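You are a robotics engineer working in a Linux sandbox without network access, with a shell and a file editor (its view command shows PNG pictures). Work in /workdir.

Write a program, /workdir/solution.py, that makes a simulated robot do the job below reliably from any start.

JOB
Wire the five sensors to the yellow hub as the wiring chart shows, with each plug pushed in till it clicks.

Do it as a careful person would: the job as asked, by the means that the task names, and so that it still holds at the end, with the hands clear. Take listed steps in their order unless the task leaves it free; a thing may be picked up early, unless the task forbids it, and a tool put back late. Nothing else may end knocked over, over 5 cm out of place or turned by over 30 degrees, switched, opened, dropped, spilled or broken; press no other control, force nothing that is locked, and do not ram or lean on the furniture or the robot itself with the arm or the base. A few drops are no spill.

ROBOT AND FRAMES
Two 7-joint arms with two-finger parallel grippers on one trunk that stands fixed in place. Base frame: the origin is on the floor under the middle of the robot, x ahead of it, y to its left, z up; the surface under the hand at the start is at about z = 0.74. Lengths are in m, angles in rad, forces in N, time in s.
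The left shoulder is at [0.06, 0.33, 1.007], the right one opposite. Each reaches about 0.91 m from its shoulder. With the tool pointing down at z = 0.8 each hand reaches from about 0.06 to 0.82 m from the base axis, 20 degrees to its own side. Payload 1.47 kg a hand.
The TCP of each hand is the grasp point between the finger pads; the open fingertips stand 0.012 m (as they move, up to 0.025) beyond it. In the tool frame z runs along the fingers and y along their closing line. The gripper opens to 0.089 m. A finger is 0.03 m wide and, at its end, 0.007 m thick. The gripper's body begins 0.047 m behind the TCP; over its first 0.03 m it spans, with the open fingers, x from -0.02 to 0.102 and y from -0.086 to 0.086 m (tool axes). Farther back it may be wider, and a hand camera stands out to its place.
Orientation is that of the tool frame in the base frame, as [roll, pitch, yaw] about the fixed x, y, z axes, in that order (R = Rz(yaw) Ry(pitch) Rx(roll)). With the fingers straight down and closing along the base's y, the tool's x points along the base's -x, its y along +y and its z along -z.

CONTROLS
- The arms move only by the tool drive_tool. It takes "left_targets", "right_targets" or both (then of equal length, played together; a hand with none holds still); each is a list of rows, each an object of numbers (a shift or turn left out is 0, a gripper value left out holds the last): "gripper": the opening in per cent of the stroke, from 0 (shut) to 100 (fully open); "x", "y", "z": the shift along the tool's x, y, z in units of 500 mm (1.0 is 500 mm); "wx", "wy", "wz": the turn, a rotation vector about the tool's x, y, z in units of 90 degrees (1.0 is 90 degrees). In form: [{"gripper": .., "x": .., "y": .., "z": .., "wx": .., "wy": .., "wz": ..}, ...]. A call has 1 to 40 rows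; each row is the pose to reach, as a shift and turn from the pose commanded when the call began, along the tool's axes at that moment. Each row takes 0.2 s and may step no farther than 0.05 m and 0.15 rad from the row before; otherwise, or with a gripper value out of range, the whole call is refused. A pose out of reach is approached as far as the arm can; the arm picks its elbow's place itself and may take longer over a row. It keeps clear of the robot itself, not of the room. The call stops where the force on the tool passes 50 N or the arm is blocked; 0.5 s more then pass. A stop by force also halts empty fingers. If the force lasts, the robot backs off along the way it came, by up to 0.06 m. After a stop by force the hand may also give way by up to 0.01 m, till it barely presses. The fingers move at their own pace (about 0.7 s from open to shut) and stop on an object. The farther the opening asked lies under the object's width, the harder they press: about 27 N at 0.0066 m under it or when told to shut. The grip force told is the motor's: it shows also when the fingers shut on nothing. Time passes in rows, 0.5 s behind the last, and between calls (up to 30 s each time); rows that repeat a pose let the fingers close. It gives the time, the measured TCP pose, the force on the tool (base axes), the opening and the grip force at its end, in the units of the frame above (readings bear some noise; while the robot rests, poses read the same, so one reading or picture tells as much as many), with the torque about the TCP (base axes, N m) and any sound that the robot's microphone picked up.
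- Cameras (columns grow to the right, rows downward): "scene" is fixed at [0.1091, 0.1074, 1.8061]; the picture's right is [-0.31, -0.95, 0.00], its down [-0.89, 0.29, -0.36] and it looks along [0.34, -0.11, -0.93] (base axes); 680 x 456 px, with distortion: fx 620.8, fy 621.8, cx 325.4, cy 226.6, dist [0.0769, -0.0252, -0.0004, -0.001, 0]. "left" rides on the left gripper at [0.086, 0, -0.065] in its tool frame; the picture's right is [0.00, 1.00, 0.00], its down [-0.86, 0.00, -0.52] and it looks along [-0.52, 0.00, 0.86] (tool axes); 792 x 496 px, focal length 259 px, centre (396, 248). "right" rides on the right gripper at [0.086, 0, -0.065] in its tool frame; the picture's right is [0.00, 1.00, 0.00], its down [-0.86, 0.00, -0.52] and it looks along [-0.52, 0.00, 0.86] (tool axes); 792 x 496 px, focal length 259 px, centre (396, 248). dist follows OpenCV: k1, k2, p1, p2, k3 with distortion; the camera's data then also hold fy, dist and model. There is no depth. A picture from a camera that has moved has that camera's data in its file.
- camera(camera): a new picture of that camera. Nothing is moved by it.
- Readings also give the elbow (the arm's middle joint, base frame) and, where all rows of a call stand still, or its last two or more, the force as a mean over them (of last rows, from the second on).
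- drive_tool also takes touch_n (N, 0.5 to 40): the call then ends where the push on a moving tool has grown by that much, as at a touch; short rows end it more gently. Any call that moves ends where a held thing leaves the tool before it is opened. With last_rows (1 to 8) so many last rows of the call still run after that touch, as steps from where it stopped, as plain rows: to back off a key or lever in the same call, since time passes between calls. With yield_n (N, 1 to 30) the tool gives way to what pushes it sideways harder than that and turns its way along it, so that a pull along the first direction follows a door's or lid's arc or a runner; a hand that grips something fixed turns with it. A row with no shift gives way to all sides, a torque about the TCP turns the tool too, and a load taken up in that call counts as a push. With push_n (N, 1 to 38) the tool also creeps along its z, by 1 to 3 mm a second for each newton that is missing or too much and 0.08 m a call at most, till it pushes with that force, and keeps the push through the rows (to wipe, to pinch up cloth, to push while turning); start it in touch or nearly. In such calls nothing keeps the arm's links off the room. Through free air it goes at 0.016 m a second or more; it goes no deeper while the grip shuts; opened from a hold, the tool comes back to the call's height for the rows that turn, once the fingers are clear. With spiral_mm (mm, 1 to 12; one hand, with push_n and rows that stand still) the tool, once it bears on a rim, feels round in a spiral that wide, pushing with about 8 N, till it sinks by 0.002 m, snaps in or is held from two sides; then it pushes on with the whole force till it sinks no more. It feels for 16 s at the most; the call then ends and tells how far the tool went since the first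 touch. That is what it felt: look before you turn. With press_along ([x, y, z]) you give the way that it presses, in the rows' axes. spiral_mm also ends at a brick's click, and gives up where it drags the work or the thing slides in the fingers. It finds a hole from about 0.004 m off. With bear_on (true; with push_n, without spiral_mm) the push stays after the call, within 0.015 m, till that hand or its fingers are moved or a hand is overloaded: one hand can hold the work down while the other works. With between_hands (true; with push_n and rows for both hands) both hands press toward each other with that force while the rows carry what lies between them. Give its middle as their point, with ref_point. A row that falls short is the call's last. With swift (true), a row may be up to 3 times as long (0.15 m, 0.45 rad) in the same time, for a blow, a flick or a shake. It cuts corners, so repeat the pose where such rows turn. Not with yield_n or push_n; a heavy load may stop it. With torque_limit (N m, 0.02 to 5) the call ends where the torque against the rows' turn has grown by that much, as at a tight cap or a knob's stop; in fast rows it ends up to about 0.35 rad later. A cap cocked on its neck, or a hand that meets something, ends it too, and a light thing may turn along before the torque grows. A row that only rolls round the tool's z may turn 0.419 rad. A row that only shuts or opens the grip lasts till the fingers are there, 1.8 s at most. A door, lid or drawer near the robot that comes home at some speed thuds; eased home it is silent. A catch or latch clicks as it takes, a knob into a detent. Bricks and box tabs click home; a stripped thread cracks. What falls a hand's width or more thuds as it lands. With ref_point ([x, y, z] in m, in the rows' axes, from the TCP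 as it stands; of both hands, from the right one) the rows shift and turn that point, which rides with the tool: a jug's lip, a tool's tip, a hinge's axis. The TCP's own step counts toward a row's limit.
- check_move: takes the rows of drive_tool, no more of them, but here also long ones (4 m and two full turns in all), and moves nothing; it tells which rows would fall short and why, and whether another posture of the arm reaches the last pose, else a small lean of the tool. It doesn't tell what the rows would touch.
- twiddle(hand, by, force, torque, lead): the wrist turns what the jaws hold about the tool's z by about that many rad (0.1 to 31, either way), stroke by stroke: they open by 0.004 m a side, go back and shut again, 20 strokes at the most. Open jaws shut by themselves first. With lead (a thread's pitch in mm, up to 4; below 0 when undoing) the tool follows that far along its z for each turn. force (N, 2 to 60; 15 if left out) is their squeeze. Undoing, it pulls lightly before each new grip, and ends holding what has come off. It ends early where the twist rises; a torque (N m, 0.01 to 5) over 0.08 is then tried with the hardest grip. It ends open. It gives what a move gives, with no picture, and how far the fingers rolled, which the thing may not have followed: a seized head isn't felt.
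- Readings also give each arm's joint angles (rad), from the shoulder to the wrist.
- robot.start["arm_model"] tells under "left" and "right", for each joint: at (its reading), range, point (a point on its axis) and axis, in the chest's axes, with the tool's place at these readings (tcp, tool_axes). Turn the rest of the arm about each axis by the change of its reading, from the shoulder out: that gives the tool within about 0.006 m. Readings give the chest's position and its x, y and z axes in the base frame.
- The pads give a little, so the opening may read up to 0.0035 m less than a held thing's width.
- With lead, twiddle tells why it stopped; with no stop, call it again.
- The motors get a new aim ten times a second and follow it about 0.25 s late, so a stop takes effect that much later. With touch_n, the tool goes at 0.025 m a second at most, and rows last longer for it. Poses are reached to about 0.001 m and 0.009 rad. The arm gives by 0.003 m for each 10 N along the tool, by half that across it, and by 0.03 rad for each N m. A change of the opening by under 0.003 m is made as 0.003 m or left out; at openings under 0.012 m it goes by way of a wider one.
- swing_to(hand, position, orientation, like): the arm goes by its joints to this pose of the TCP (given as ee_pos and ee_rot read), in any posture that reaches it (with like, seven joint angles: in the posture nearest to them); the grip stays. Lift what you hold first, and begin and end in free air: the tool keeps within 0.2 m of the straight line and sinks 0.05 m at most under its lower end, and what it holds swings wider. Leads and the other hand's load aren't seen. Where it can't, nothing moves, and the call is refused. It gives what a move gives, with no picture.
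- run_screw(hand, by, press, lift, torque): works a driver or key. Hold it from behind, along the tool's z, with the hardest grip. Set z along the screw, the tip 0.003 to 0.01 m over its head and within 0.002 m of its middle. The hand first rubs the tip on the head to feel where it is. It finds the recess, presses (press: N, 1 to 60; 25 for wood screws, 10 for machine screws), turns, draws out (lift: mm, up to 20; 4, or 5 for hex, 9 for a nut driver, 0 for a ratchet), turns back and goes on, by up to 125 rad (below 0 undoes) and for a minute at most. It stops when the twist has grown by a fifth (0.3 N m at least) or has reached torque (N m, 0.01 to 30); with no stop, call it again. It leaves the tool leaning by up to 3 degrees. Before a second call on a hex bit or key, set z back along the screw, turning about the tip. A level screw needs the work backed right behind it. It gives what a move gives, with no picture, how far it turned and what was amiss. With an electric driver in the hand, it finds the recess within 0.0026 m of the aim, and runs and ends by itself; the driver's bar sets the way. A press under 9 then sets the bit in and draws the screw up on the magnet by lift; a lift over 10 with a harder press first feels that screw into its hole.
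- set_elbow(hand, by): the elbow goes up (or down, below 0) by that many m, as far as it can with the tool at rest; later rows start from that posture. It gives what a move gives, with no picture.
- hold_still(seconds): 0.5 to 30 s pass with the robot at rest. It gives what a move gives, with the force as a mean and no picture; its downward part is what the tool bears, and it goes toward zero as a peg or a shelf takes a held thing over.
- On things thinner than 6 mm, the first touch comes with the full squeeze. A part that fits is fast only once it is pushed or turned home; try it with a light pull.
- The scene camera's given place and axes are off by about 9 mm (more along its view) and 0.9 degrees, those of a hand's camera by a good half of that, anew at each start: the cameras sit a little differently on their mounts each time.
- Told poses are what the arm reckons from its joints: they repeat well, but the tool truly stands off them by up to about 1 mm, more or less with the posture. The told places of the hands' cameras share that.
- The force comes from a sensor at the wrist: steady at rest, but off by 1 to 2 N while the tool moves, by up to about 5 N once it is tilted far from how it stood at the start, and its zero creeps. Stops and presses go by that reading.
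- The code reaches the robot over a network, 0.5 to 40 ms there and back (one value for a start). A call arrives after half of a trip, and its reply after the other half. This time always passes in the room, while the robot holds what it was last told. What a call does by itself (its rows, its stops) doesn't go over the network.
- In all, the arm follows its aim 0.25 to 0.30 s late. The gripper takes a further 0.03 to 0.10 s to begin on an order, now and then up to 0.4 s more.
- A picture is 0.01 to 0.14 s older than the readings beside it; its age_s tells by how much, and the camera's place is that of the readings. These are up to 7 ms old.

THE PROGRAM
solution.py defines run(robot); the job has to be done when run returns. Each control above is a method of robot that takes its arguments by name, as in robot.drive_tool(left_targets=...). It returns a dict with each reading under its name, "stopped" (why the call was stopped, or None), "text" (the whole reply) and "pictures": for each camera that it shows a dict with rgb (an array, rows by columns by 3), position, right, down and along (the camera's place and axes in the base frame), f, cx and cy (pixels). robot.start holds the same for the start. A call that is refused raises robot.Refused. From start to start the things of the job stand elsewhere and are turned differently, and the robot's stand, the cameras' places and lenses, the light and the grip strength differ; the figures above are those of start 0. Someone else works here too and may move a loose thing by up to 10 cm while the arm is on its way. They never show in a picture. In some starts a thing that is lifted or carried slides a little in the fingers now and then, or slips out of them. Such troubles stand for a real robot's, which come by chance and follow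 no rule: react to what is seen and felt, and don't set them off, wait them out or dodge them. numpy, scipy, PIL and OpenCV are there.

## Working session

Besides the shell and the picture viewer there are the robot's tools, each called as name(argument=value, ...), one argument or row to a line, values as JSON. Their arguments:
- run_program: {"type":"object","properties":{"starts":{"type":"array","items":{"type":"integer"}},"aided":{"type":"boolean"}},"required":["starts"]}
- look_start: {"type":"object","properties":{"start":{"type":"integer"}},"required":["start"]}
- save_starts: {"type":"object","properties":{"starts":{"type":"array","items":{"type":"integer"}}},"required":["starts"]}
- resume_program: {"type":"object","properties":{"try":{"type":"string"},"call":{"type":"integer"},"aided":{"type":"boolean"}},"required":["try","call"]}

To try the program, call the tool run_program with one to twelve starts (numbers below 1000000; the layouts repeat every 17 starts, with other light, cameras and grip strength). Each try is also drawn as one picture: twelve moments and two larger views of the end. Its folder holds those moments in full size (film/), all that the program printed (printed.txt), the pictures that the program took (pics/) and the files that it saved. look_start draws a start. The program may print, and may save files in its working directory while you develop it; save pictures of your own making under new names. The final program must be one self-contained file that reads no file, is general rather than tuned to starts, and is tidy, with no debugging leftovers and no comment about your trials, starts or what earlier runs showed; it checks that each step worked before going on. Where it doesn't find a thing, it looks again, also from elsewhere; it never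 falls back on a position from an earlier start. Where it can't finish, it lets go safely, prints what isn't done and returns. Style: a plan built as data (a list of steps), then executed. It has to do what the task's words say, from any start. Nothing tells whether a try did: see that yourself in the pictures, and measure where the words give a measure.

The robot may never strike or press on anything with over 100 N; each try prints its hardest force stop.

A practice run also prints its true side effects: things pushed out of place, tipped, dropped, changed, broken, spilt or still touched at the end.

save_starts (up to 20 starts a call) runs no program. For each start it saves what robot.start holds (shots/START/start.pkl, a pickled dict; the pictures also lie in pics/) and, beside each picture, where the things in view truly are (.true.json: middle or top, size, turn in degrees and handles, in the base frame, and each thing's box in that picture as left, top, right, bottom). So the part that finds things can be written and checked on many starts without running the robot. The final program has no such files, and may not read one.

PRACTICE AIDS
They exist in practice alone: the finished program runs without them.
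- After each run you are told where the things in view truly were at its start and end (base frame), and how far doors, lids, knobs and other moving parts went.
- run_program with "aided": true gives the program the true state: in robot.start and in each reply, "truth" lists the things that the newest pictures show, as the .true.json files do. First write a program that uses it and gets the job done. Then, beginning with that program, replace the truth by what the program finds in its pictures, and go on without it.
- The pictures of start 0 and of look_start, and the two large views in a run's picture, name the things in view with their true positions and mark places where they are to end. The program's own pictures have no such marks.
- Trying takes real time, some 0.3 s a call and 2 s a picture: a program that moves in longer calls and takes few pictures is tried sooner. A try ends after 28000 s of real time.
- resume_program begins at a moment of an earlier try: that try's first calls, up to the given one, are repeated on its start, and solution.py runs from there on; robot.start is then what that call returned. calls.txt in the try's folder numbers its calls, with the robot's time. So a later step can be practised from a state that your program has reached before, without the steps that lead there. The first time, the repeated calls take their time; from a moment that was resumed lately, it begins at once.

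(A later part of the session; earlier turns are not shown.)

```bash
cd /workdir/dev/src; wc -l *; cat a_base.py b_arm.py c_world.py
```

```text
  106 a_base.py
  170 b_arm.py
  130 c_world.py
   91 d1_view.py
  119 d2_board.py
   79 d3_chart.py
  179 d4_plugs.py
  210 e_plan.py
  101 f1_cell.py
   89 f2_survey.py
  248 f3_wiring.py
   65 g_run.py
   48 z_e1.py
   23 z_e2.py
   17 z_e3.py
   89 z_head.py
   17 z_sur.py
 1781 total
"""Wire five sensors to the yellow hub as the wiring chart shows.

Every hand pose used here keeps the closing line level, so it is given by a place, a heading (where
the hand camera stands, seen from the fingers) and a lean (fingers toward the camera's side if > 0).
"""
from contextlib import suppress
from dataclasses import dataclass, field, replace
from functools import cached_property, partial

import cv2
import numpy as np
from scipy.ndimage import gaussian_filter1d, map_coordinates
from scipy.optimize import least_squares, linear_sum_assignment
from scipy.spatial import KDTree
from scipy.spatial.transform import Rotation

UP = np.array([0.0, 0.0, 1.0])
TABLE = 0.74
HEADINGS = np.radians(np.arange(0.0, 360.0, 10.0))

# The plug, measured from its tip.
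PLUG_RADIUS = 0.0075
NUT = (0.011, 0.023)
OUTLINE = np.array([(4, 4.5), (9, 4.5), (17, 7.5), (23, 7.5), (29, 7.5), (35, 7.5), (41, 7.5), (50, 3)]) / 1000  # as balls
SEATED_DEPTH = 0.011

# The board in its own frame: the origin lies under the middle port, x points away from the robot.
ROW = np.arange(2.0, -3.0, -1.0)
SOCKETS = np.array([(-0.1097, 0.068 * k, 0.788) for k in ROW] + [(0.0, 0.05 * k, 0.7835) for k in ROW])
LABELS = np.array([(-0.1685, 0.068 * k, 0.7487) for k in ROW] + [(-0.0228, 0.05 * k, 0.7746) for k in ROW])
LABEL_HALVES = [(0.009, 0.0265)] * 5 + [(0.009, 0.0095)] * 5
PLATE = (-0.194, 0.035, -0.18, 0.18, 0.7485)
HUB = (-0.038, 0.016, -0.133, 0.133, 0.775)
SENSORS = [(-0.146, -0.095, y - 0.016, y + 0.016, 0.781) for y in SOCKETS[:5, 1]]

# The hand in its tool frame.
STROKE = 0.089
FINGER_END = 0.0253
FINGER_HALF = 0.015


class Trouble(Exception):
    """A move or a check did not work out."""


def unit(v):
    v = np.asarray(v, float)
    return v / np.linalg.norm(v, axis=-1, keepdims=True)


def turn(vector):
    return Rotation.from_rotvec(vector).as_matrix()


def wrap(angle):
    return (angle + np.pi) % (2 * np.pi) - np.pi


def level(heading):
    """The level unit vector of a heading."""
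    return np.stack([np.cos(heading), np.sin(heading), np.zeros_like(heading)], -1)


def bearing(v):
    return np.arctan2(v[..., 1], v[..., 0])


def frame(heading, lean):
    """The tool's axes as columns."""
    heading, lean = np.broadcast_arrays(np.asarray(heading, float), np.asarray(lean, float))
    ahead, s, c = level(heading), np.sin(lean)[..., None], np.cos(lean)[..., None]
    x, z = c * ahead + s * UP, s * ahead - c * UP
    return np.stack([x, np.cross(z, x), z], -1)


def angles(axes):
    """Heading and lean of the tool's axes."""
    return wrap(bearing(axes[..., 1]) + np.pi / 2), np.arctan2(axes[..., 2, 0], -axes[..., 2, 2])


def apply(axes, v):
    return np.einsum("...ij,...j->...i", axes, v)


def grid(*ranges):
    return np.stack(np.meshgrid(*ranges, indexing="ij"), -1).reshape(-1, len(ranges))


def spread(low, high, step):
    return np.linspace(low, high, int(np.ceil((high - low) / step)) + 1)


def climb(score, start, steps, halvings=4):
    """Pattern search: the parameters near start with the best score, and that score."""
    best, steps = np.array(start, float), np.array(steps, float)
    moves = grid(*[[0, -1, 1] if step else [0] for step in steps])
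    for _ in range(60):
        scores = score(best + moves * steps)
        best += moves[scores.argmax()] * steps
        if scores.argmax() == 0:
            steps, halvings = steps / 2, halvings - 1
            if halvings < 0:
                break
    return best, scores.max()


# ---------------------------------------------------------------- arms

class Chain:
    """Kinematics of one arm, for many postures at once."""

    REST = np.array([0.5, 0.3, -0.3, 1.7, 0.0, 1.3, 0.0])
    STIFFNESS = np.array([0.3, 0.1, 0.6, 0.0, 0.3, 0.05, 0.0])
    MARGIN_LOW = np.array([0.4, 0.4, 0.4, 1.05, 0.4, 0.4, 0.35])
    MARGIN_HIGH = np.array([0.4, 0.4, 0.4, 0.4, 0.4, 0.4, 0.35])

    def __init__(self, start, side):
        model = start["arm_model"][side]
        chest, origin = np.array(start["chest axes"], float).T, np.array(start["chest position"], float)
        self.at = np.array(model["at"])
        self.low, self.high = np.array(model["range"]).T
        self.points = np.array(model["point"]) @ chest.T + origin
        self.axes = unit(np.array(model["axis"]) @ chest.T)
        self.tcp = chest @ model["tcp"] + origin
        self.tool = Rotation.from_matrix(chest @ np.array(model["tool_axes"]).T).as_matrix()
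        self.skew = np.array([np.cross(np.eye(3), axis) for axis in self.axes])

    def forward(self, q):
        """Tool place, tool axes, joint places and joint axes."""
        d = np.atleast_2d(q) - self.at
        rot, shift = np.tile(np.eye(3), (len(d), 1, 1)), np.zeros((len(d), 3))
        points, axes = np.empty((2, len(d), 7, 3))
        s, c = np.sin(d)[..., None, None], 1 - np.cos(d)[..., None, None]
        for i, skew in enumerate(self.skew):
            points[:, i], axes[:, i] = rot @ self.points[i] + shift, rot @ self.axes[i]
            rot = rot @ (np.eye(3) + s[:, i] * skew + c[:, i] * (skew @ skew))
            shift = points[:, i] - rot @ self.points[i]
        return rot @ self.tcp + shift, rot @ self.tool, points, axes

    def excess(self, q):
        return q - np.clip(q, self.low + self.MARGIN_LOW, self.high - self.MARGIN_HIGH)

    def solve(self, places, axes, seeds, rounds=32):
        """Postures that reach the poses, and their strain (infinite where a pose is out of reach)."""
        q = np.array(np.broadcast_to(seeds, (len(places), 7)), float)
        for k in range(rounds):
            tcp, tool, points, hinges = self.forward(q)
            twist = Rotation.from_matrix(axes @ tool.transpose(0, 2, 1)).as_rotvec()
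            miss = np.hstack([places - tcp, 0.2 * twist])
            columns = np.concatenate([np.cross(hinges, tcp[:, None] - points), 0.2 * hinges], 2)
            jacobian = columns.transpose(0, 2, 1)
            pull = (0.4 * self.STIFFNESS * (self.REST - q) - self.excess(q)) * (k < rounds - 6)
            rest = (miss - apply(jacobian, pull))[..., None]
            step = pull + (columns @ np.linalg.solve(jacobian @ columns + 2e-4 * np.eye(6), rest))[..., 0]
            step *= np.minimum(1, 0.4 / (np.abs(step).max(1, keepdims=True) + 1e-9))
            q = np.clip(q + step, self.low + 0.08, self.high - 0.08)
        strain = (self.STIFFNESS * (q - self.REST) ** 2 + 12 * self.excess(q) ** 2).sum(1)
        return q, np.where(np.linalg.norm(miss, axis=1) < 0.001, strain, np.inf)

    def within_reach(self, places, axes, seeds):
        """The places, drawn toward the shoulder as far as it takes to keep the elbow bent, and their postures."""
        for _ in range(12):
            q = self.solve(places, axes, seeds)[0]
            stretched = q[:, 3:4] < 0.8
            if not stretched.any():
                break
            places = places + 0.012 * stretched * unit((self.points[1] - places) * [1, 1, 0])
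        return places, q

    def postures(self, places, axes):
        """Two postures a pose, one for each way round that the wrist may roll: index, posture, strain."""
        index = np.repeat(np.arange(len(places)), 2)
        seeds = np.tile(self.REST, (len(index), 1))
        seeds[:, 6] = np.tile([-2.2, 2.2], len(places))
        q, strain = self.solve(places[index], axes[index], seeds)
        keep = np.isfinite(strain)
        keep[1::2] &= ~keep[::2] | (np.abs(q[1::2] - q[::2]).max(1) > 0.5)
        return index[keep], q[keep], strain[keep]

    def yaw_between(self, a, b):
        """How far the heading turns on the way from one posture to another."""
        headings = np.unwrap(angles(self.forward(np.linspace(a, b, 16))[1])[0])
        return headings[-1] - headings[0]


class Arm:
    """One arm with its gripper."""

    def __init__(self, robot, side, readings):
        self.robot, self.side, self.readings = robot, side, readings
        self.sign = 1 if side == "left" else -1
        self.chain = Chain(robot.start, side)
        self.sounds = []
        self.mount = np.zeros(6)
        self.cast = table_cast(View(robot.start["pictures"][side]))

    def read(self, name):
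        return np.array(self.readings[f"{self.side}_{name}"], float)

    @property
    def place(self):
        return self.read("ee_pos")

    @property
    def axes(self):
        return Rotation.from_euler("xyz", self.read("ee_rot")).as_matrix()

    @property
    def joints(self):
        return self.read("joint angles")

    def call(self, control, **arguments):
        try:
            reply = getattr(self.robot, control)(**arguments)
        except self.robot.Refused as refusal:
            raise Trouble(f"{control} was refused: {refusal}") from None
        self.readings.update(reply)
        self.sounds.append(str(reply.get("heard") or ""))
        return reply

    def send(self, rows, **options):
        return self.call("drive_tool", **{f"{self.side}_targets": rows}, **options)

    def drive(self, *poses, step=0.04, swivel=0.13, opening=None, **options):
        """Go through (place, axes) poses in straight lines. Returns why it stopped early, or None."""
        path, place, axes = [], self.place, self.axes
        for goal, goal_axes in poses:
            twist = Rotation.from_matrix(axes.T @ goal_axes).as_rotvec()
            count = int(max(np.linalg.norm(goal - place) / step, np.linalg.norm(twist) / swivel)) + 1
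            path += [(place + (goal - place) * t, axes @ turn(twist * t)) for t in np.arange(1, count + 1) / count]
            place, axes = goal, goal_axes
        for first in range(0, len(path), 40):
            origin, inverse = self.place, self.axes.T
            rows = []
            for place, axes in path[first:first + 40]:
                twist = Rotation.from_matrix(inverse @ axes).as_rotvec()
                values = np.r_[inverse @ (place - origin) / 0.5, twist / (np.pi / 2)]
                rows.append(dict(zip(("x", "y", "z", "wx", "wy", "wz"), values.tolist())))
            if opening is not None:
                rows[0]["gripper"] = 100 * opening / STROKE
            stopped = self.send(rows, **options)["stopped"]
            if stopped:
                return stopped
        return None

    def go(self, *poses, **options):
        """Like drive, but the last pose has to be reached."""
        stopped = self.drive(*poses, **options)
        if np.linalg.norm(self.place - poses[-1][0]) > 0.006:
            raise Trouble(f"the {self.side} hand fell short ({stopped})")

    def shift(self, *offsets, **options):
        return self.drive(*[(self.place + offset, self.axes) for offset in offsets], **options)

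    def swing(self, q):
        (place,), (axes,), _, _ = self.chain.forward(q)
        self.call("swing_to", hand=self.side, position=place.tolist(), like=q.tolist(),
                  orientation=Rotation.from_matrix(axes).as_euler("xyz").tolist())
        if np.linalg.norm(self.place - place) > 0.015:
            raise Trouble(f"the {self.side} arm did not finish its swing")

    def grip(self, opening):
        self.send([{"gripper": 100 * opening / STROKE}])

    def heard(self, sound, since):
        return any(sound in sounds for sounds in self.sounds[since:])

    @property
    def holds_something(self):
        return self.read("width") > 0.001 and self.read("gripper_force") > 0.7

    @property
    def holds_plug(self):
        return self.holds_something and 0.011 < self.read("width") < 0.0175


# ---------------------------------------------------------------- the things

@dataclass(eq=False)
class Plug:
    """Where a plug's tip is and which way it points."""
    tip: np.ndarray
    way: np.ndarray
    hue: float = 0.0
    match: float = 1.0

    def at(self, s):
        return self.tip - np.asarray(s)[..., None] * self.way

    @property
    def middle(self):
        return self.at(0.028)

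    @property
    def flat(self):
        return abs(self.way[2]) + abs(self.tip[2] - TABLE - PLUG_RADIUS) < 1e-6

    def __getitem__(self, index):
        return Plug(self.tip[index], self.way[index], self.hue)

    def move_to(self, other):
        self.tip, self.way = other.tip, other.way

    def balls(self):
        return np.column_stack([self.at(OUTLINE[:, 0]), OUTLINE[:, 1]])

    def gaps(self, points, length=0.05):
        """How far each point lies from the axis between the tip and the given length, seen from above."""
        way, offsets = self.way[..., None, :2], points[:, :2] - self.tip[..., None, :2]
        along = np.clip((offsets * way).sum(-1, keepdims=True), -length, 0)
        return np.linalg.norm(offsets - along * way, axis=-1)


@dataclass(eq=False)
class Lead:
    """A lead: its loose plugs and the spots of table that it covers as last seen, and the sockets that it is in."""
    hue: float
    loose: list
    spots: np.ndarray = field(default_factory=lambda: np.zeros((0, 3)))
    sockets: list = field(default_factory=list)
    failures: int = 0


def socket_name(index):
    return f"sensor {index + 1} from the left" if index < 5 else f"port {index - 4}"


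@dataclass
class Board:
    x: float
    y: float
    yaw: float

    def world(self, points):
        return np.asarray(points) @ turn(self.yaw * UP).T + [self.x, self.y, 0]

    def local(self, points):
        return (np.asarray(points) - [self.x, self.y, 0]) @ turn(self.yaw * UP)

    def socket(self, index):
        return self.world(SOCKETS[index])

    def seated(self, index):
        return Plug(self.socket(index) - SEATED_DEPTH * UP, -UP)

    def balls(self):
        """The board's top faces and sockets as rows of x, y, z and radius."""
        tops = [grid(spread(x0, x1, 0.016), spread(y0, y1, 0.016), [z]) for x0, x1, y0, y1, z in [PLATE, HUB] + SENSORS]
        tops = np.vstack(tops)
        return np.vstack([np.column_stack([self.world(tops), np.zeros(len(tops))]),
                          np.column_stack([self.world(SOCKETS - 0.006 * UP), np.full(10, 0.007)])])

    def gap(self, points):
        """How far points lie from the plate, seen from above."""
        xy = self.local(points)[..., :2]
        return np.linalg.norm(xy - np.clip(xy, PLATE[0:4:2], PLATE[1:4:2]), axis=-1)

    def floor(self, points):
        """The height of the plate or the table under the points."""
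        return np.where(self.gap(points) > 0, TABLE, PLATE[4])


def hand_boxes(opening):
    """The hand as boxes (low and high corners) in the half y > 0 of its tool frame."""
    h = opening / 2
    return np.array([
        [(-FINGER_HALF, h, 0.012), (FINGER_HALF, h + 0.0075, FINGER_END)],
        [(-FINGER_HALF, h, 0.0), (FINGER_HALF, h + 0.009, 0.012)],
        [(-FINGER_HALF, h, -0.02), (FINGER_HALF, h + 0.017, 0.0)],
        [(-0.018, -1, -0.035), (0.018, h + 0.032, -0.02)],
        [(-0.022, -1, -0.08), (0.022, 0.055 + 0.7 * h, -0.035)],
        [(-0.038, -1, -0.15), (0.038, 0.055, -0.08)],
        [(-0.060, -1, -0.14), (0.0, 0.03, -0.095)],
        [(0.070, -1, -0.082), (0.102, 0.02, -0.049)],
        [(0.030, -1, -0.125), (0.092, 0.015, -0.075)],
        [(-0.048, -1, -0.29), (0.048, 0.055, -0.15)]])


def clearance(places, axes, opening, balls, reach=0.06):
    """The gap, up to reach, between the hand at each pose and the nearest ball, or between its body and the table."""
    boxes = hand_boxes(opening).astype(np.float32)
    sinks = np.minimum(*(axes[:, None, 2, ::2] * boxes[3:, corner, ::2] for corner in (0, 1))).sum(2).min(1)
    gaps = np.minimum(reach, places[:, 2] + sinks - TABLE)
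    for i, (place, tool) in enumerate(zip(places, axes)):
        local = ((balls[:, :3] - place) @ tool).astype(np.float32)
        local[:, 1] = np.abs(local[:, 1])
        near = (local < [0.102 + reach, 0.09 + reach, FINGER_END + reach]).all(1) & (local[:, 0] > -0.06 - reach)
        if near.any():
            local = local[near, None]
            distance = np.linalg.norm(local - np.clip(local, boxes[:, 0], boxes[:, 1]), axis=2).min(1)
            gaps[i] = min(gaps[i], (distance - balls[near, 3]).min())
    return gaps


def arm_clearance(chain, q, balls):
    """The gap between forearm and wrist in each posture and the table or the nearest of the balls."""
    points = chain.forward(q)[2]
    along = np.linspace(0, 1, 6)[:, None]
    bones = points[:, None, 3] * (1 - along) + points[:, None, 5] * along
    gaps = bones[..., 2].min(1) - TABLE
    high = balls[balls[:, 2] > TABLE + 0.06, :3]
    if len(high):
        gaps = np.minimum(gaps, np.linalg.norm(bones[:, :, None] - high, axis=3).min((1, 2)))
    return gaps - 0.065
```

```bash
cd /workdir/dev/src; cat d1_view.py d4_plugs.py
```

```text
# ---------------------------------------------------------------- pictures

FREE_ROWS = 278  # the fingers never show above this row of a hand camera's picture


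class View:
    """A hand camera's picture with the pose it was taken from; mount corrects how the camera sits."""

    def __init__(self, picture, tool=None, mount=np.zeros(6), neutral=np.zeros(2)):
        self.rgb = np.asarray(picture["rgb"], np.float32)
        self.told_place = np.array(picture["position"], float)
        self.told_axes = np.column_stack([picture[name] for name in ("right", "down", "along")])
        self.focal, self.centre = picture["f"], np.array([picture["cx"], picture["cy"]], float)
        self.tool, self.neutral = tool, neutral
        self.remount(mount)

    def remount(self, mount):
        self.place, self.axes = self.told_place + self.told_axes @ mount[:3], self.told_axes @ turn(mount[3:])
        return self

    def project(self, points):
        local = (points - self.place) @ self.axes
        return self.centre + self.focal * local[..., :2] / np.maximum(local[..., 2:], 1e-4)

    def rays(self, pixels):
        """Directions through pixels, scaled to unit depth."""
        flat = (np.asarray(pixels, float) - self.centre) / self.focal
        return flat @ self.axes[:, :2].T + self.axes[:, 2]

    def on_level(self, pixels, z):
        rays = self.rays(pixels)
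        return self.place + rays * (z - self.place[2]) / np.minimum(rays[..., 2:], -1e-3)

    def shows(self, points, rows=FREE_ROWS):
        pixels = self.project(points)
        return ((pixels > 2) & (pixels < [self.rgb.shape[1] - 3, rows])).all(-1)

    def sample(self, image, points):
        return map_coordinates(image, np.moveaxis(self.project(points)[..., ::-1], -1, 0), order=1)

    def patch(self, image, middle, first, second, halves, step):
        """A rectified piece of a plane, and its points."""
        a, b = (np.arange(-round(half / step), round(half / step) + 1) * step for half in halves)
        points = middle + a[:, None, None] * first + b[:, None] * second
        return self.sample(image, points), points

    @cached_property
    def red(self):
        return np.ascontiguousarray(self.rgb[..., 0])

    @cached_property
    def white(self):
        return self.rgb.min(2)

    @cached_property
    def logs(self):
        return np.log(cv2.GaussianBlur(self.rgb, (0, 0), 0.6) + 10)

    @cached_property
    def light(self):
        return self.logs.mean(2)

    @cached_property
    def chroma(self):
        """Red and blue against green, as complex numbers: the angle is the hue, the size the vividness."""
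        cast = self.logs[..., ::2] - self.logs[..., 1:2] - self.neutral.astype(np.float32)
        return cast[..., 0] + 1j * cast[..., 1]

    def coloured(self, hue, least=0.2):
        """From 0 to 1: how surely each pixel has this hue."""
        turned = self.chroma * np.complex64(np.exp(-1j * hue))
        return np.clip((turned.real - least) / 0.3, 0, 1) * np.clip((0.42 - np.abs(np.angle(turned))) / 0.2, 0, 1)


def table_cast(view):
    """The chroma halfway between the table's and plain grey, from a view in which the table prevails."""
    logs = view.logs[view.light > np.percentile(view.light, 60)]
    return np.median(logs[:, ::2] - logs[:, 1:2], axis=0) + [-0.03, 0.07]


def edge(profile, step, around, reach, blur):
    """The offset from a profile's middle of its steepest rise within reach of around, or None."""
    slope = gaussian_filter1d(profile, blur / step, order=1)
    offsets = (np.arange(len(slope)) - (len(slope) - 1) / 2) * step
    inside = np.flatnonzero(np.abs(offsets - around) < reach)
    k = inside[slope[inside].argmax()]
    if k in (inside[0], inside[-1]) or slope[k] <= 0:
        return None
    return offsets[k] + 0.5 * step * (slope[k - 1] - slope[k + 1]) / (slope[k - 1] - 2 * slope[k] + slope[k + 1])


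# ---------------------------------------------------------------- finding plugs

def plug_pattern():
    """Sample points of a plug: distance from the tip, offset sideways and toward the eye, and weights."""
    body, tail = np.arange(24.5, 40, 2.5), [49, 52, 55]
    groups = [(grid(body, [-6, -3, 0, 3, 6], [7.5]), 0.30, 0), (grid([24.5], [-4, 0, 4], [7.5]), 0.15, 0),
              (grid(tail, [-1, 1], [3]), 0.15, 0), (grid([44], [-3.5, 3.5], [5.5]), 0.05, 0),
              (grid([21.3], [-4, 0, 4], [7.5]), -0.15, 0), (grid([13, 16, 19], [-5, 0, 5], [7.5]), -0.15, 0),
              (grid(body, [-9.5, 9.5], [7.5]), -0.25, 0), (grid(tail, [-5.5, 5.5], [3]), -0.15, 0),
              (grid([2, 5, 8], [-2.5, 2.5], [4.5]), -0.1, 0.15), (grid([2, 5], [-8, 8], [4.5]), 0, -0.1)]
    s, side, radius = np.vstack([points for points, _, _ in groups]).T / 1000
    weights = np.vstack([np.tile([colour, dark], (len(points), 1)) / len(points) for points, colour, dark in groups])
    return s, side, np.sqrt(np.maximum(radius ** 2 - side ** 2, 0)), weights.T / 0.8


PATTERN = plug_pattern()


def posed(params):
    """Plugs from rows of the body's x, y, z, heading and rise."""
    way = level(params[..., 3]) * np.cos(params[..., 4:]) + UP * np.sin(params[..., 4:])
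    return Plug(params[..., :3] + 0.033 * way, way)


def plug_score(views, hue):
    """A function that rates rows of plug parameters by how well the views bear them out, up to about 1."""
    s, side, toward, weights = PATTERN
    masks = [(cv2.GaussianBlur(view.coloured(hue), (0, 0), 0.8),
              np.clip((np.percentile(view.light[::4, ::4], 75) - view.light - 0.2) / 0.5, 0, 1)) for view in views]

    def score(params):
        plugs, total = posed(params), 0
        for view, images in zip(views, masks):
            across = unit(np.cross(plugs.way, view.place - params[:, :3]))[:, None]
            way = plugs.way[:, None]
            points = plugs.tip[:, None] - s[:, None] * way + side[:, None] * across + toward[:, None] * np.cross(across, way)
            total = total + sum(view.sample(image, points) @ weight for image, weight in zip(images, weights))
        return total / len(views)
    return score


def blobs(view, hue):
    """Pixels in the middle of patches of this hue that are about as thick as a plug's body near the table."""
    mask = cv2.morphologyEx((view.coloured(hue) > 0.4).astype(np.uint8), cv2.MORPH_CLOSE, np.ones((3, 3)))
    thickness = cv2.GaussianBlur(cv2.distanceTransform(mask, cv2.DIST_L2, 5), (0, 0), 1)
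    pixels = np.argwhere((thickness > 2.2) & (thickness == cv2.dilate(thickness, np.ones((9, 9)))))[:, ::-1]
    depth = (view.on_level(pixels, TABLE + PLUG_RADIUS) - view.place) @ view.axes[:, 2]
    radius = thickness[pixels[:, 1], pixels[:, 0]] * depth / view.focal
    return pixels[(radius > 0.0045) & (radius < 0.0125) & (depth < 0.6)]


def distinct(plugs):
    kept = []
    for plug in sorted(plugs, key=lambda plug: -plug.match):
        if all(np.linalg.norm(plug.at(0.033) - other.at(0.033)) > 0.0125 for other in kept):
            kept.append(plug)
    return kept


def fit_plug(score, trials, steps):
    """The plug that fits best, starting from the best of the trials."""
    params, match = climb(score, trials[score(trials).argmax()], steps, 3)
    return replace(posed(params), match=match)


FLAT_STEPS, FREE_STEPS = [0.0012, 0.0012, 0, 0.08, 0], [0.0012, 0.0012, 0.002, 0.08, 0.12]


def plug_trials(middles, rises):
    turns = grid(HEADINGS, rises, [-0.004, 0, 0.004])
    return np.vstack([np.column_stack([middle + turns[:, 2:] * level(turns[:, 0]), turns[:, :2]]) for middle in middles])


def lying_plugs(view, hue, board):
    """The plugs of this hue that seem to lie flat on the table, each with the hue that it shows, the surest first."""
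    score, plugs = plug_score([view], hue), []
    for middle in view.on_level(blobs(view, hue), TABLE + PLUG_RADIUS):
        if board.gap(middle) > 0:
            plug = fit_plug(score, plug_trials([middle], [0]), FLAT_STEPS)
            plug.hue = np.angle(view.sample(view.chroma, plug.at(np.array([0.028, 0.033, 0.038])) + 0.005 * UP).mean())
            plugs.append(plug)
    return distinct([plug for plug in plugs if plug.match > 0.55])


def leads_in(view, board):
    """The leads that lie in a view with both of their plugs."""
    hues = {round(plug.hue, 1) for hue in np.radians(np.arange(0, 360, 15)) for plug in lying_plugs(view, hue, board)}
    plugs, leads = distinct([plug for hue in hues for plug in lying_plugs(view, hue, board)]), []
    while plugs:
        alike = [plug for plug in plugs if abs(wrap(plug.hue - plugs[0].hue)) < 0.25]
        plugs = [plug for plug in plugs if plug not in alike]
        if len(alike) > 1 and alike[0].match + alike[1].match > 1.36:
            leads.append(Lead(alike[0].hue + wrap(alike[1].hue - alike[0].hue) / 2, alike[:2]))
    return leads


def plugs_in_space(views, hue, board, seated):
    """The plugs of this hue but the seated ones that two views agree on, wherever they lie or hang, the surest first."""
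    likeness, plugs, done = plug_score(views, hue), [], []

    def score(params):
        ends = posed(params[:, None]).at(np.array([NUT[0], 0.042]))
        return likeness(params) - 25 * np.maximum(board.floor(ends) + PLUG_RADIUS - 0.001 - ends[..., 2], 0).sum(1)

    heights = TABLE + PLUG_RADIUS + np.arange(0, 0.085, 0.004)
    for view, other in (views, views[::-1]):
        mask = cv2.GaussianBlur(other.coloured(hue), (0, 0), 2.5)
        for pixel in blobs(view, hue):
            middles = view.on_level(pixel, heights[:, None])
            if any(np.linalg.norm(middles[:, None] - plug.balls()[2:, :3], axis=2).min() < 0.01 for plug in seated):
                continue
            agreement = other.sample(mask, middles)
            best = np.argsort(-agreement)[:4]
            if agreement.max() < 0.6 or any(np.linalg.norm(middles[best[0]] - middle) < 0.007 for middle in done):
                continue
            done.append(middles[best[0]])
            plug = fit_plug(score, plug_trials(middles[best], np.radians([-80, -55, -30, -12, 0, 12, 30])), FREE_STEPS)
            if plug.middle[2] < TABLE + 0.014 and board.gap(plug.at(np.array([0, 0.05]))).min() > 0:
                flat = fit_plug(score, plug_trials(middles[:1], [0]), FLAT_STEPS)
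                plug = flat if flat.match > plug.match - 0.06 else plug
            plugs.append(plug)
    return distinct([plug for plug in plugs if plug.match > (0.55 if plug.flat else 0.62)])


def closer_look(view, hue, plug):
    """A plug's pose made more exact by a near view, or None where it is not as expected."""
    start = np.r_[plug.at(0.033), bearing(plug.way), np.arcsin(plug.way[2])]
    trials = start + grid(*[spread(-0.006, 0.006, 0.003)] * 2, [0], [-0.15, 0, 0.15], [0])
    seen = fit_plug(plug_score([view], hue), trials, FLAT_STEPS)
    return seen if seen.match > 0.5 and np.linalg.norm(seen.middle - plug.middle) < 0.008 else None


def covered_spots(views, hue, board):
    """Points of the table beside the board that show this hue in all the views."""
    points = board.world(grid(spread(-0.26, 0.2, 0.002), spread(-0.6, 0.6, 0.002), [TABLE + 0.003]))
    points = points[np.min([view.sample(view.coloured(hue, 0.15), points) for view in views], axis=0) > 0.25]
    return np.unique(np.round(points[board.gap(points) > 0] / 0.004), axis=0) * 0.004


def held_plug(view, hue, expected):
    """The plug in the fingers, in tool axes, from where its coloured body begins; None if it does not show so."""
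    place, axes = view.tool
    plug, step = Plug(place + axes @ expected.tip, axes @ expected.way), 0.0002
    face = PLUG_RADIUS * np.cross(axes[:, 1], plug.way)
    image, _ = view.patch(view.coloured(hue), plug.at(NUT[1]) + face, -plug.way, axes[:, 1], (0.02, 0.0045), step)
    profile = np.median(image, axis=1)
    slide = edge(profile, step, 0, 0.011, 0.0008)
    if slide is None:
        return None
    k = round(len(profile) / 2 + slide / step)
    if profile[k + 10:k + 40].mean() - profile[k - 40:k - 10].mean() < 0.5:
        return None
    return Plug(expected.at(slide), expected.way)


def nose_excess(view, held):
    """How much too long the held plug's dark nose looks against the table, as it does when it is pitched up."""
    place, axes = view.tool
    way, step = axes @ held.way, 0.0002
    rim = place + axes @ held.at(-0.003) - 0.0045 * np.cross(axes[:, 1], way)
    image, _ = view.patch(view.red, rim, way, axes[:, 1], (0.012, 0.002), step)
    return edge(np.log(np.median(image, axis=1) + 25), step, 0.001, 0.008, 0.0005) or 0.0


def socket_hole(view, top, least=0.06):
    """Where the socket's dark hole shows inside its bright ring, or None."""
    step, ahead, left = 0.0002, level(0.0), level(np.pi / 2)
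    image, points = view.patch(view.light, top, ahead, left, (0.0102, 0.0102), step)
    u, v = np.mgrid[-31:32, -31:32] * step
    radius, sector = np.hypot(u, v), np.floor(np.arctan2(v, u) / np.pi * 2) % 4
    contrasts = []
    for k in range(4):
        hole, ring = ((sector == k) & (np.abs(radius - middle) < 0.0007) for middle in (0.0039, 0.0055))
        contrasts.append(cv2.matchTemplate(image, (ring / ring.sum() - hole / hole.sum()).astype(np.float32), cv2.TM_CCORR))
    fit = np.mean(contrasts, 0) + np.min(contrasts, 0)
    i, j = np.unravel_index(fit.argmax(), fit.shape)
    return points[31 + i, 31 + j] if np.min(contrasts, 0)[i, j] > least else None
```

```bash
cd /workdir/dev/src; cat e_plan.py f1_cell.py f2_survey.py
```

```text
# ---------------------------------------------------------------- choosing poses

SLANT = np.radians(60)  # of the fingers toward the plug's tip, in the grasp that can plug it in
OPENING = 0.025
LIGHT = 2 * PLUG_RADIUS - 0.00075  # closed to this, the pads carry a plug but let it turn and slide under a push
CAMERA = np.array([0.086, 0.0, -0.065])
SIGHT = unit([-0.216, 0.0, 0.976])  # through the middle of the rows that the fingers leave free
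HEEL = np.array([-FINGER_HALF, 0.0, FINGER_END])  # the fingers' lowest corner in a slanted grasp


@dataclass(frozen=True)
class Grasp:
    """A way to take a plug: by its body or, where the fingers have no room beside that, by its nose or cable.
    Flipped puts the camera at the cable's end; aside moves the fingers off centre."""
    slant: float = SLANT
    flipped: bool = False
    part: str = "body"
    aside: float = 0.0

    @property
    def opening(self):
        return dict(body=OPENING, nose=0.017, cable=0.015)[self.part]

    @property
    def kind(self):
        return self.flipped, self.part

    @property
    def cost(self):
        if self.part == "body":
            return 1 + 3 * self.flipped + 0.2 * self.slant + 200 * abs(self.aside)
        return 6 + self.flipped - self.slant + 200 * abs(self.aside)

    def pose(self, plug, depth=None):
        """The hand's pose, with the fingers' lowest corner depth under the plug's axis."""
        sign, heading, rise = -1 if self.flipped else 1, bearing(plug.way), np.arcsin(plug.way[..., 2])
        along, usual = dict(body=(0.031 - 0.004 * self.slant / SLANT, np.interp(self.slant, [0, 0.4], [0.002, 0.004])),
                            nose=(0.0105 - 0.011 * np.tan(self.slant), 0.004),
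                            cable=(0.083 - 0.022 * self.slant, 0.006))[self.part]
        corner = plug.at(along) + apply(frame(heading, rise), [0, self.aside, depth or usual])
        axes = frame(heading + np.pi * self.flipped, sign * (self.slant + rise))
        return corner - apply(axes, HEEL * [sign, 1, 1]), axes


GRASPS = [Grasp(np.radians(slant), flipped, part, aside)
          for part, slants, play in (("body", (0, 20, 40, 55), 0.0033), ("nose", (10, 25), 0.0025), ("cable", (15, 35, 55), 0.003))
          for slant in slants for flipped in (False, True) for aside in (0, -play, play)]


def in_tool(plug, place, axes):
    """The plug in tool axes, once the fingers have centred it."""
    return Plug((plug.tip - place) @ axes * [1, 0, 1], unit(plug.way @ axes * [1, 0, 1]))


def seat_pose(held, tip, heading):
    """The pose that stands a held plug upright with its tip at the given place."""
    axes = frame(heading, np.arctan2(held.way[2], held.way[0]) - np.pi / 2)
    return tip - apply(axes, held.tip), axes


FLAT_PLUG = Plug(np.zeros(3), level(0.0))
USUAL_HOLD = in_tool(FLAT_PLUG, *Grasp().pose(FLAT_PLUG, PLUG_RADIUS))


def crowding(gaps, least, ample):
    """A cost that grows as gaps shrink below ample, and is infinite below least."""
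    return np.where(gaps < least, np.inf, np.clip((ample - gaps) / (ample - least), 0, None) ** 2)


@dataclass
class Choices:
    """Postures with their costs, and which of the poses asked for each one reaches."""
    index: np.ndarray
    q: np.ndarray
    cost: np.ndarray

    def __len__(self):
        return len(self.cost)


def choices(arm, places, axes, costs, balls):
    usable = np.flatnonzero(np.isfinite(costs))
    if not len(usable):
        return Choices(usable, np.zeros((0, 7)), np.zeros(0))
    index, q, strain = arm.chain.postures(places[usable], axes[usable])
    cost = costs[usable[index]] + strain + crowding(arm_clearance(arm.chain, q, balls), 0.005, 0.04)
    keep = np.isfinite(cost) & (strain < 2.5)
    return Choices(usable[index[keep]], q[keep], cost[keep])


def effort(a, b, free_roll=4.0):
    """The cost of going from each of the postures a to each of the postures b; long rolls would wind up a cable."""
    roll = np.abs(a[:, None, 6] - b[:, 6])
    return 0.25 * roll + 2 * np.maximum(roll - free_roll, 0) + 0.1 * np.abs(a[:, None, :6] - b[:, :6]).sum(2)


def viewpoints(arm, target, distance, heading, lean, balls, freedom):
    """Postures from which the arm's camera sees a target, the cheaper the nearer to the given heading and lean."""
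    headings, leans = grid(HEADINGS[::2] + heading, np.radians([0, -10, -20, -30, 10]) + lean).T
    axes = frame(headings, leans)
    places = target - apply(axes, CAMERA + distance * SIGHT)
    costs = (wrap(headings - heading) / freedom) ** 2 + ((leans - lean) / 0.4) ** 2
    near = costs < 4
    costs[near] += crowding(clearance(places[near], axes[near], STROKE, balls), 0.025, 0.05)
    return choices(arm, places, axes, np.where(near, costs, np.inf), balls)


def seatings(arm, top, held, source, balls):
    """Postures that push a held plug home, the cheaper the more the hand keeps out of a cable coming from source."""
    places, axes = seat_pose(held, top - SEATED_DEPTH * UP, HEADINGS)
    costs = 2 * crowding(clearance(places, axes, OPENING, balls), 0.002, 0.015)
    return choices(arm, places + 0.03 * UP, axes, costs + 0.5 * (1 + np.cos(HEADINGS - bearing(source - top))), balls)


def slanted_grasps(arm, plugs, costs, seats, balls):
    """Slanted grasps of any of the plugs; their costs include the best seating that may follow."""
    places, axes = Grasp().pose(plugs)
    costs = costs + crowding(clearance(places, axes, OPENING, balls), 0.002, 0.01) + (0 if len(seats) else np.inf)
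    found = choices(arm, places, axes, costs, balls)
    if len(found):
        found.cost += (effort(found.q, seats.q) + seats.cost).min(1)
    return found


def flat_plugs(middles, headings):
    way = level(headings)
    return Plug(middles * [1, 1, 0] + (TABLE + PLUG_RADIUS) * UP + 0.028 * way, way)


def stages(board, lead, plug, litter):
    """Ways for the plug to lie on the table beside the board, with the costs of bringing it there. A lead that
    is in no socket swings round as a whole, so it is turned less and kept farther from the table's edge."""
    nearest, turning = (-0.16, 0.4) if lead.sockets else (-0.12, 0.8)
    cells = grid(spread(nearest, 0.04, 0.04), np.outer([1, -1], spread(0.23, 0.41, 0.03)).ravel(), HEADINGS[::2])
    poses = cells[:, None] + grid([-0.013, 0, 0.013], [-0.01, 0, 0.01], [0])
    laid = flat_plugs(board.world(poses * [1, 1, 0]), poses[..., 2])
    costs = 4 * np.linalg.norm(laid.middle - plug.middle, axis=-1) + turning * np.abs(wrap(poses[..., 2] - bearing(plug.way)))
    costs += crowding(np.minimum(board.gap(laid.tip), board.gap(laid.at(0.08))), 0.015, 0.04)
    if len(litter):
        spots = KDTree(litter[:, :2])
        gaps = [spots.query(laid.at(s)[..., :2])[0] - room for s, room in ((0.01, 0.011), (0.03, 0.018), (0.05, 0.018))]
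        costs += np.minimum(2 * crowding(np.min(gaps, 0), 0, 0.015), 4)
    for socket in lead.sockets:
        costs += crowding(0.34 - np.linalg.norm((laid.at(0.1) - board.socket(socket))[..., :2], axis=-1), 0, 0.08)
    best = np.arange(len(cells)), costs.argmin(1)
    keep = np.argsort(costs[best])[:600]
    return laid[best][keep], costs[best][keep]


def overturned(plug, stage, loose):
    """A stage turned farther where the plug is to be let go, since its cable springs back."""
    heading = bearing(stage.way)
    return flat_plugs(stage.middle, heading + loose * np.clip(2 * wrap(heading - bearing(plug.way)), -0.7, 0.7))


@dataclass
class Route:
    """How a plug gets into the slanted grasp: at once, or by way of a stage where it is laid down."""
    cost: float
    arm: Arm
    plug: Plug
    q: np.ndarray
    grasp: Grasp = Grasp()
    stage: Plug = None
    stage_q: np.ndarray = None
    lets_go: bool = False

    def resembles(self, other):
        if (self.arm, self.grasp.kind, self.stage is None) != (other.arm, other.grasp.kind, other.stage is None):
            return False
        return np.linalg.norm((self.stage or self.plug).at(0.06) - (other.stage or other.plug).at(0.06)) < 0.03


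def picks(arm, plug, balls):
    """The arm's cheapest grasps of a plug, two of each kind, with posture and cost."""
    places, axes = map(np.array, zip(*[grasp.pose(plug) for grasp in GRASPS]))
    costs, best = [], {}
    for grasp, place, tool in zip(GRASPS, places, axes):
        gaps = clearance(place + np.outer([0, 0.004], UP), np.array([tool] * 2), grasp.opening, balls)
        full, shallow = 2 * crowding(gaps, -0.001, 0.005)
        costs.append(grasp.cost + min(full, shallow + 1.5 + 3 * grasp.slant))
    found = choices(arm, places, axes, np.array(costs), balls)
    for k in np.argsort(found.cost):
        best.setdefault(GRASPS[found.index[k]].kind, []).append((GRASPS[found.index[k]], found.q[k], found.cost[k]))
    return [pick for ranked in best.values() for pick in ranked[:2]]


def routes(arms, board, lead, plug, socket, balls, litter):
    """The best routes of each kind for bringing a plug to a socket."""
    laid, lay_costs = stages(board, lead, plug, litter)
    starts = [(arm, *pick) for arm in arms for pick in picks(arm, plug, balls)]
    for taker in arms:
        seats = seatings(taker, board.socket(socket), USUAL_HOLD, plug.at(0.12), balls)
        if plug.flat and plug.gaps(litter).min(initial=1) > 0.021:
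            found = slanted_grasps(taker, plug[None], 0.0, seats, balls)
            yield from (Route(cost, taker, plug, q) for q, cost in zip(found.q, found.cost))
        takes = slanted_grasps(taker, laid, lay_costs, seats, balls)
        best = np.argsort(takes.cost)[:40]
        for arm, grasp, first, pick_cost in starts if len(takes) else ():
            lets_go = grasp.kind != Grasp().kind or arm is not taker
            stage = overturned(plug, laid[takes.index[best]], lets_go)
            places, axes = grasp.pose(stage)
            costs = takes.cost[best] + crowding(clearance(places, axes, grasp.opening, balls), 0.002, 0.01)
            lays = choices(arm, places, axes, costs + pick_cost + 3 * (arm is not taker), balls)
            for k, q, cost in zip(lays.index, lays.q, lays.cost + effort(first[None], lays.q, 2.0)[0]):
                if not lets_go:
                    cost += 2 * max(0, abs(q[6] - takes.q[best[k], 6]) - 1.5)
                yield Route(cost, arm, plug, first, grasp, stage[k], q, lets_go)


# ---------------------------------------------------------------- moving about

class Cell:
    """The robot with what it knows of the things."""

    def __init__(self, robot):
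        self.robot = robot
        self.readings = dict(robot.start)
        self.arms = [Arm(robot, side, self.readings) for side in ("left", "right")]
        self.board = None
        self.chart = np.zeros((0, 4))
        self.leads = []

    def obstacles(self, but=None):
        plugs = [plug for lead in self.leads for plug in lead.loose if plug is not but]
        plugs += [self.board.seated(s) for lead in self.leads for s in lead.sockets]
        fixed = [self.board.balls()] if self.board else []
        return np.vstack(fixed + [self.chart] + [plug.balls() for plug in plugs])

    def canopy(self):
        """The obstacles with the room that cables take up over their sockets."""
        arches = [[*(self.board.socket(s) + 0.07 * UP), 0.04] for lead in self.leads for s in lead.sockets]
        return np.vstack([self.obstacles()] + arches)

    def park(self, arm):
        place = np.array([[0.36, 0.42 * arm.sign, 1.08]])
        self.swing_over(arm, arm.chain.solve(place, frame([0.0], 0.0), arm.chain.REST)[0][0])

    def make_room(self, arm):
        other = self.arms[arm is self.arms[0]]
        if other.place[1] * other.sign < 0.38 or other.place[2] < 1.0:
            self.park(other)

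    def travel(self, arm, q):
        self.make_room(arm)
        self.swing_over(arm, q)

    def swing_over(self, arm, q):
        """Take the empty hand to a posture by the lowest way that is clear: up, across and down."""
        ends, balls, ways = np.array([arm.joints, q]), self.canopy(), []
        places, axes, _, _ = arm.chain.forward(ends)
        for height in (0.87, 0.92, 0.97, 1.02, 1.07, 1.12):
            low = places[:, 2] < height - 0.005
            tops, high = arm.chain.within_reach(np.maximum(places, [-np.inf, -np.inf, height]), axes, ends)
            between = np.linspace(*np.where(low[:, None], high, ends), 20)
            path, tools, _, _ = arm.chain.forward(between[1:-1])
            gap = min(clearance(path, tools, STROKE, balls).min(), path[:, 2].min() - TABLE - 0.06,
                      arm_clearance(arm.chain, between[1:-1], balls).min())
            ways.append((min(gap, 0.025), -height, low, tops[0], between[-1]))
            if gap > 0.025:
                break
        _, _, low, top, above = max(ways, key=lambda way: way[:2])
        if low[0]:
            arm.shift(top - places[0])
        arm.swing(above)
        if low[1]:
            arm.go((places[1], axes[1]))

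    def snap(self, arm):
        picture = self.robot.camera(camera=arm.side)["pictures"][arm.side]
        return View(picture, (arm.place, arm.axes), arm.mount, arm.cast)

    def look(self, arms, target, distance, heading, lean=0.0, freedom=0.6):
        """A picture of a target by whichever of the arms gets there most easily, and that arm."""
        best, balls = (np.inf,), self.canopy()
        for arm in arms:
            found = viewpoints(arm, target, distance, heading, lean, balls, freedom)
            if len(found):
                costs = found.cost + effort(arm.joints[None], found.q)[0] + 3 * max(0, -arm.sign * target[1])
                best = min(best, (costs.min(), arm, found.q[costs.argmin()]), key=lambda option: option[0])
        if np.isinf(best[0]):
            raise Trouble(f"no hand can look at {np.round(target, 2)}")
        _, arm, q = best
        self.travel(arm, q)
        return self.snap(arm), arm

    def look_twice(self, target, distance, heading):
        """Two pictures of a target from places side by side."""
        view, arm = self.look(self.arms, target, distance, heading, freedom=1.2)
        places, axes = arm.place + np.outer([0.12, -0.12], arm.axes[:, 1]), np.array([arm.axes] * 2)
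        q, strain = arm.chain.solve(places, axes, arm.joints)
        costs = strain + 2 * crowding(clearance(places, axes, STROKE, self.canopy()), 0.02, 0.05)
        if np.isinf(costs.min()):
            raise Trouble("there is no room for a second view")
        arm.drive((places[costs.argmin()], arm.axes))
        return [view, self.snap(arm)]

    def carry(self, arm, held, q, goal, height):
        """Bring the held plug to a pose, no lower than height on the way, turning the way that posture q needs."""
        (heading, lean), (last_heading, last_lean) = angles(arm.axes), angles(goal[1])
        yaw = arm.chain.yaw_between(arm.joints, q)
        yaw += wrap(last_heading - heading - yaw)
        start, end = arm.place + arm.axes @ held.middle, goal[0] + goal[1] @ held.middle
        shares = np.linspace(0, 1, int(max(abs(yaw) / 0.3, np.linalg.norm(end - start) / 0.04)) + 3)
        axes = frame(heading + yaw * shares, lean + (last_lean - lean) * shares)
        places = start + (end - start) * shares[:, None] - axes @ held.middle
        places[:, 2] = np.maximum(places[:, 2], height - (axes @ held.tip)[:, 2])
        places, _ = arm.chain.within_reach(places, axes, np.linspace(arm.joints, q, len(places)))
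        arm.go(*zip(places, axes), goal)


# ---------------------------------------------------------------- taking stock

class Survey(Cell):
    """The steps that find the things."""

    def __init__(self, robot):
        super().__init__(robot)
        self.chart_view, self.board_views, self.ports = None, [], None

    def find_board(self, attempt):
        if attempt:
            target = np.array([0.62, 0.2 * (-1) ** attempt, TABLE])
            views = [self.look(self.arms, target, 0.48, np.pi, np.radians(-20))[0]]
        else:
            views = [View(self.robot.start["pictures"][arm.side], neutral=arm.cast) for arm in self.arms]
        self.board = rough_board(views)
        if self.board is None:
            raise Trouble("the yellow hub is not in sight")

    def find_chart(self, attempt):
        target = self.board.world([0.18, (0, 0.08, -0.08)[attempt % 3], 0.87])
        self.chart_view, _ = self.look(self.arms, target, 0.39 + 0.01 * attempt, np.pi + self.board.yaw, np.radians(-45))
        pose = chart_pose(self.chart_view, self.board)
        if pose is None:
            raise Trouble("the chart is not in sight")
        self.chart, self.sheet = chart_balls(pose), pose

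    def measure_board(self, attempt):
        """Find the board exactly, and with it how the two hand cameras sit."""
        views = []
        for arm in self.arms:
            arm.grip(STROKE)
            target = self.board.world([-0.09, (0.02 + 0.02 * attempt) * arm.sign, 0.76])
            views.append([self.look([arm], target, distance, np.pi + self.board.yaw + arm.sign * heading, lean)[0]
                          for distance, heading, lean in ((0.25, 0.17, 0.0), (0.26, 1.3, 0.09), (0.17, 0.52, -0.26))])
        self.board = rough_board([own[0] for own in views]) or self.board
        result = calibrate(views, self.board)
        if result is None:
            raise Trouble("the board's labels do not show clearly")
        self.board, (self.arms[0].mount, self.arms[1].mount) = result
        self.board_views += views[0] + views[1]

    def read_chart(self, attempt):
        if attempt:
            self.find_chart(attempt)
        if attempt > 1:
            self.measure_board(attempt - 1)
        self.ports = chart_ports(self.chart_view, self.sheet, self.board_views, self.board)
        if self.ports is None:
            raise Trouble("the chart does not read clearly")

    def find_leads(self, attempt):
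        x, y = ((-0.1, 0.38), (0.0, 0.3), (-0.15, 0.5), (-0.2, 0.28))[attempt % 4]
        for arm in self.arms[::-1]:
            view, _ = self.look([arm], self.board.world([x, y * arm.sign, TABLE]), 0.38, np.pi, freedom=0.4)
            for lead in leads_in(view, self.board):
                own_side = self.board.local(lead.loose[0].tip)[1] * arm.sign > 0
                if own_side and all(abs(wrap(lead.hue - other.hue)) > 0.25 for other in self.leads):
                    self.leads.append(lead)
        if len(self.leads) < len(self.ports):
            raise Trouble(f"only {len(self.leads)} leads are in sight")

    def rescan(self, target, distance, heading):
        """Look at a place and bring up to date what is known of the leads; returns those of which a loose plug shows."""
        views, seen = self.look_twice(target, distance, heading), []
        for lead in self.leads:
            lead.spots = covered_spots(views, lead.hue, self.board)
            if len(lead.sockets) < 2:
                plugs = plugs_in_space(views, lead.hue, self.board, [self.board.seated(s) for s in lead.sockets])
                if plugs:
                    lead.loose = plugs[:2 - len(lead.sockets)]
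                    seen.append(lead)
        return seen

    def find(self, lead):
        """Find a loose plug of the lead: where one was last seen, else all around the board."""
        last = np.mean([plug.at(0.06) for plug in lead.loose], axis=0) * [1, 1, 0] + TABLE * UP
        side = np.sign(self.board.local(last)[1])
        around = [(-0.08, 0.15 * side), (0.08, 0.2 * side), (-0.1, 0.38 * side), (-0.08, -0.15 * side),
                  (0.08, -0.2 * side), (-0.22, 0.2 * side), (-0.1, -0.38 * side)]
        for target in [last] + [self.board.world([x, y, TABLE]) for x, y in around]:
            try:
                if lead in self.rescan(target, 0.32, np.pi):
                    return
            except Trouble as trouble:
                print(trouble)
        raise Trouble("no loose plug of the lead is in sight")
```

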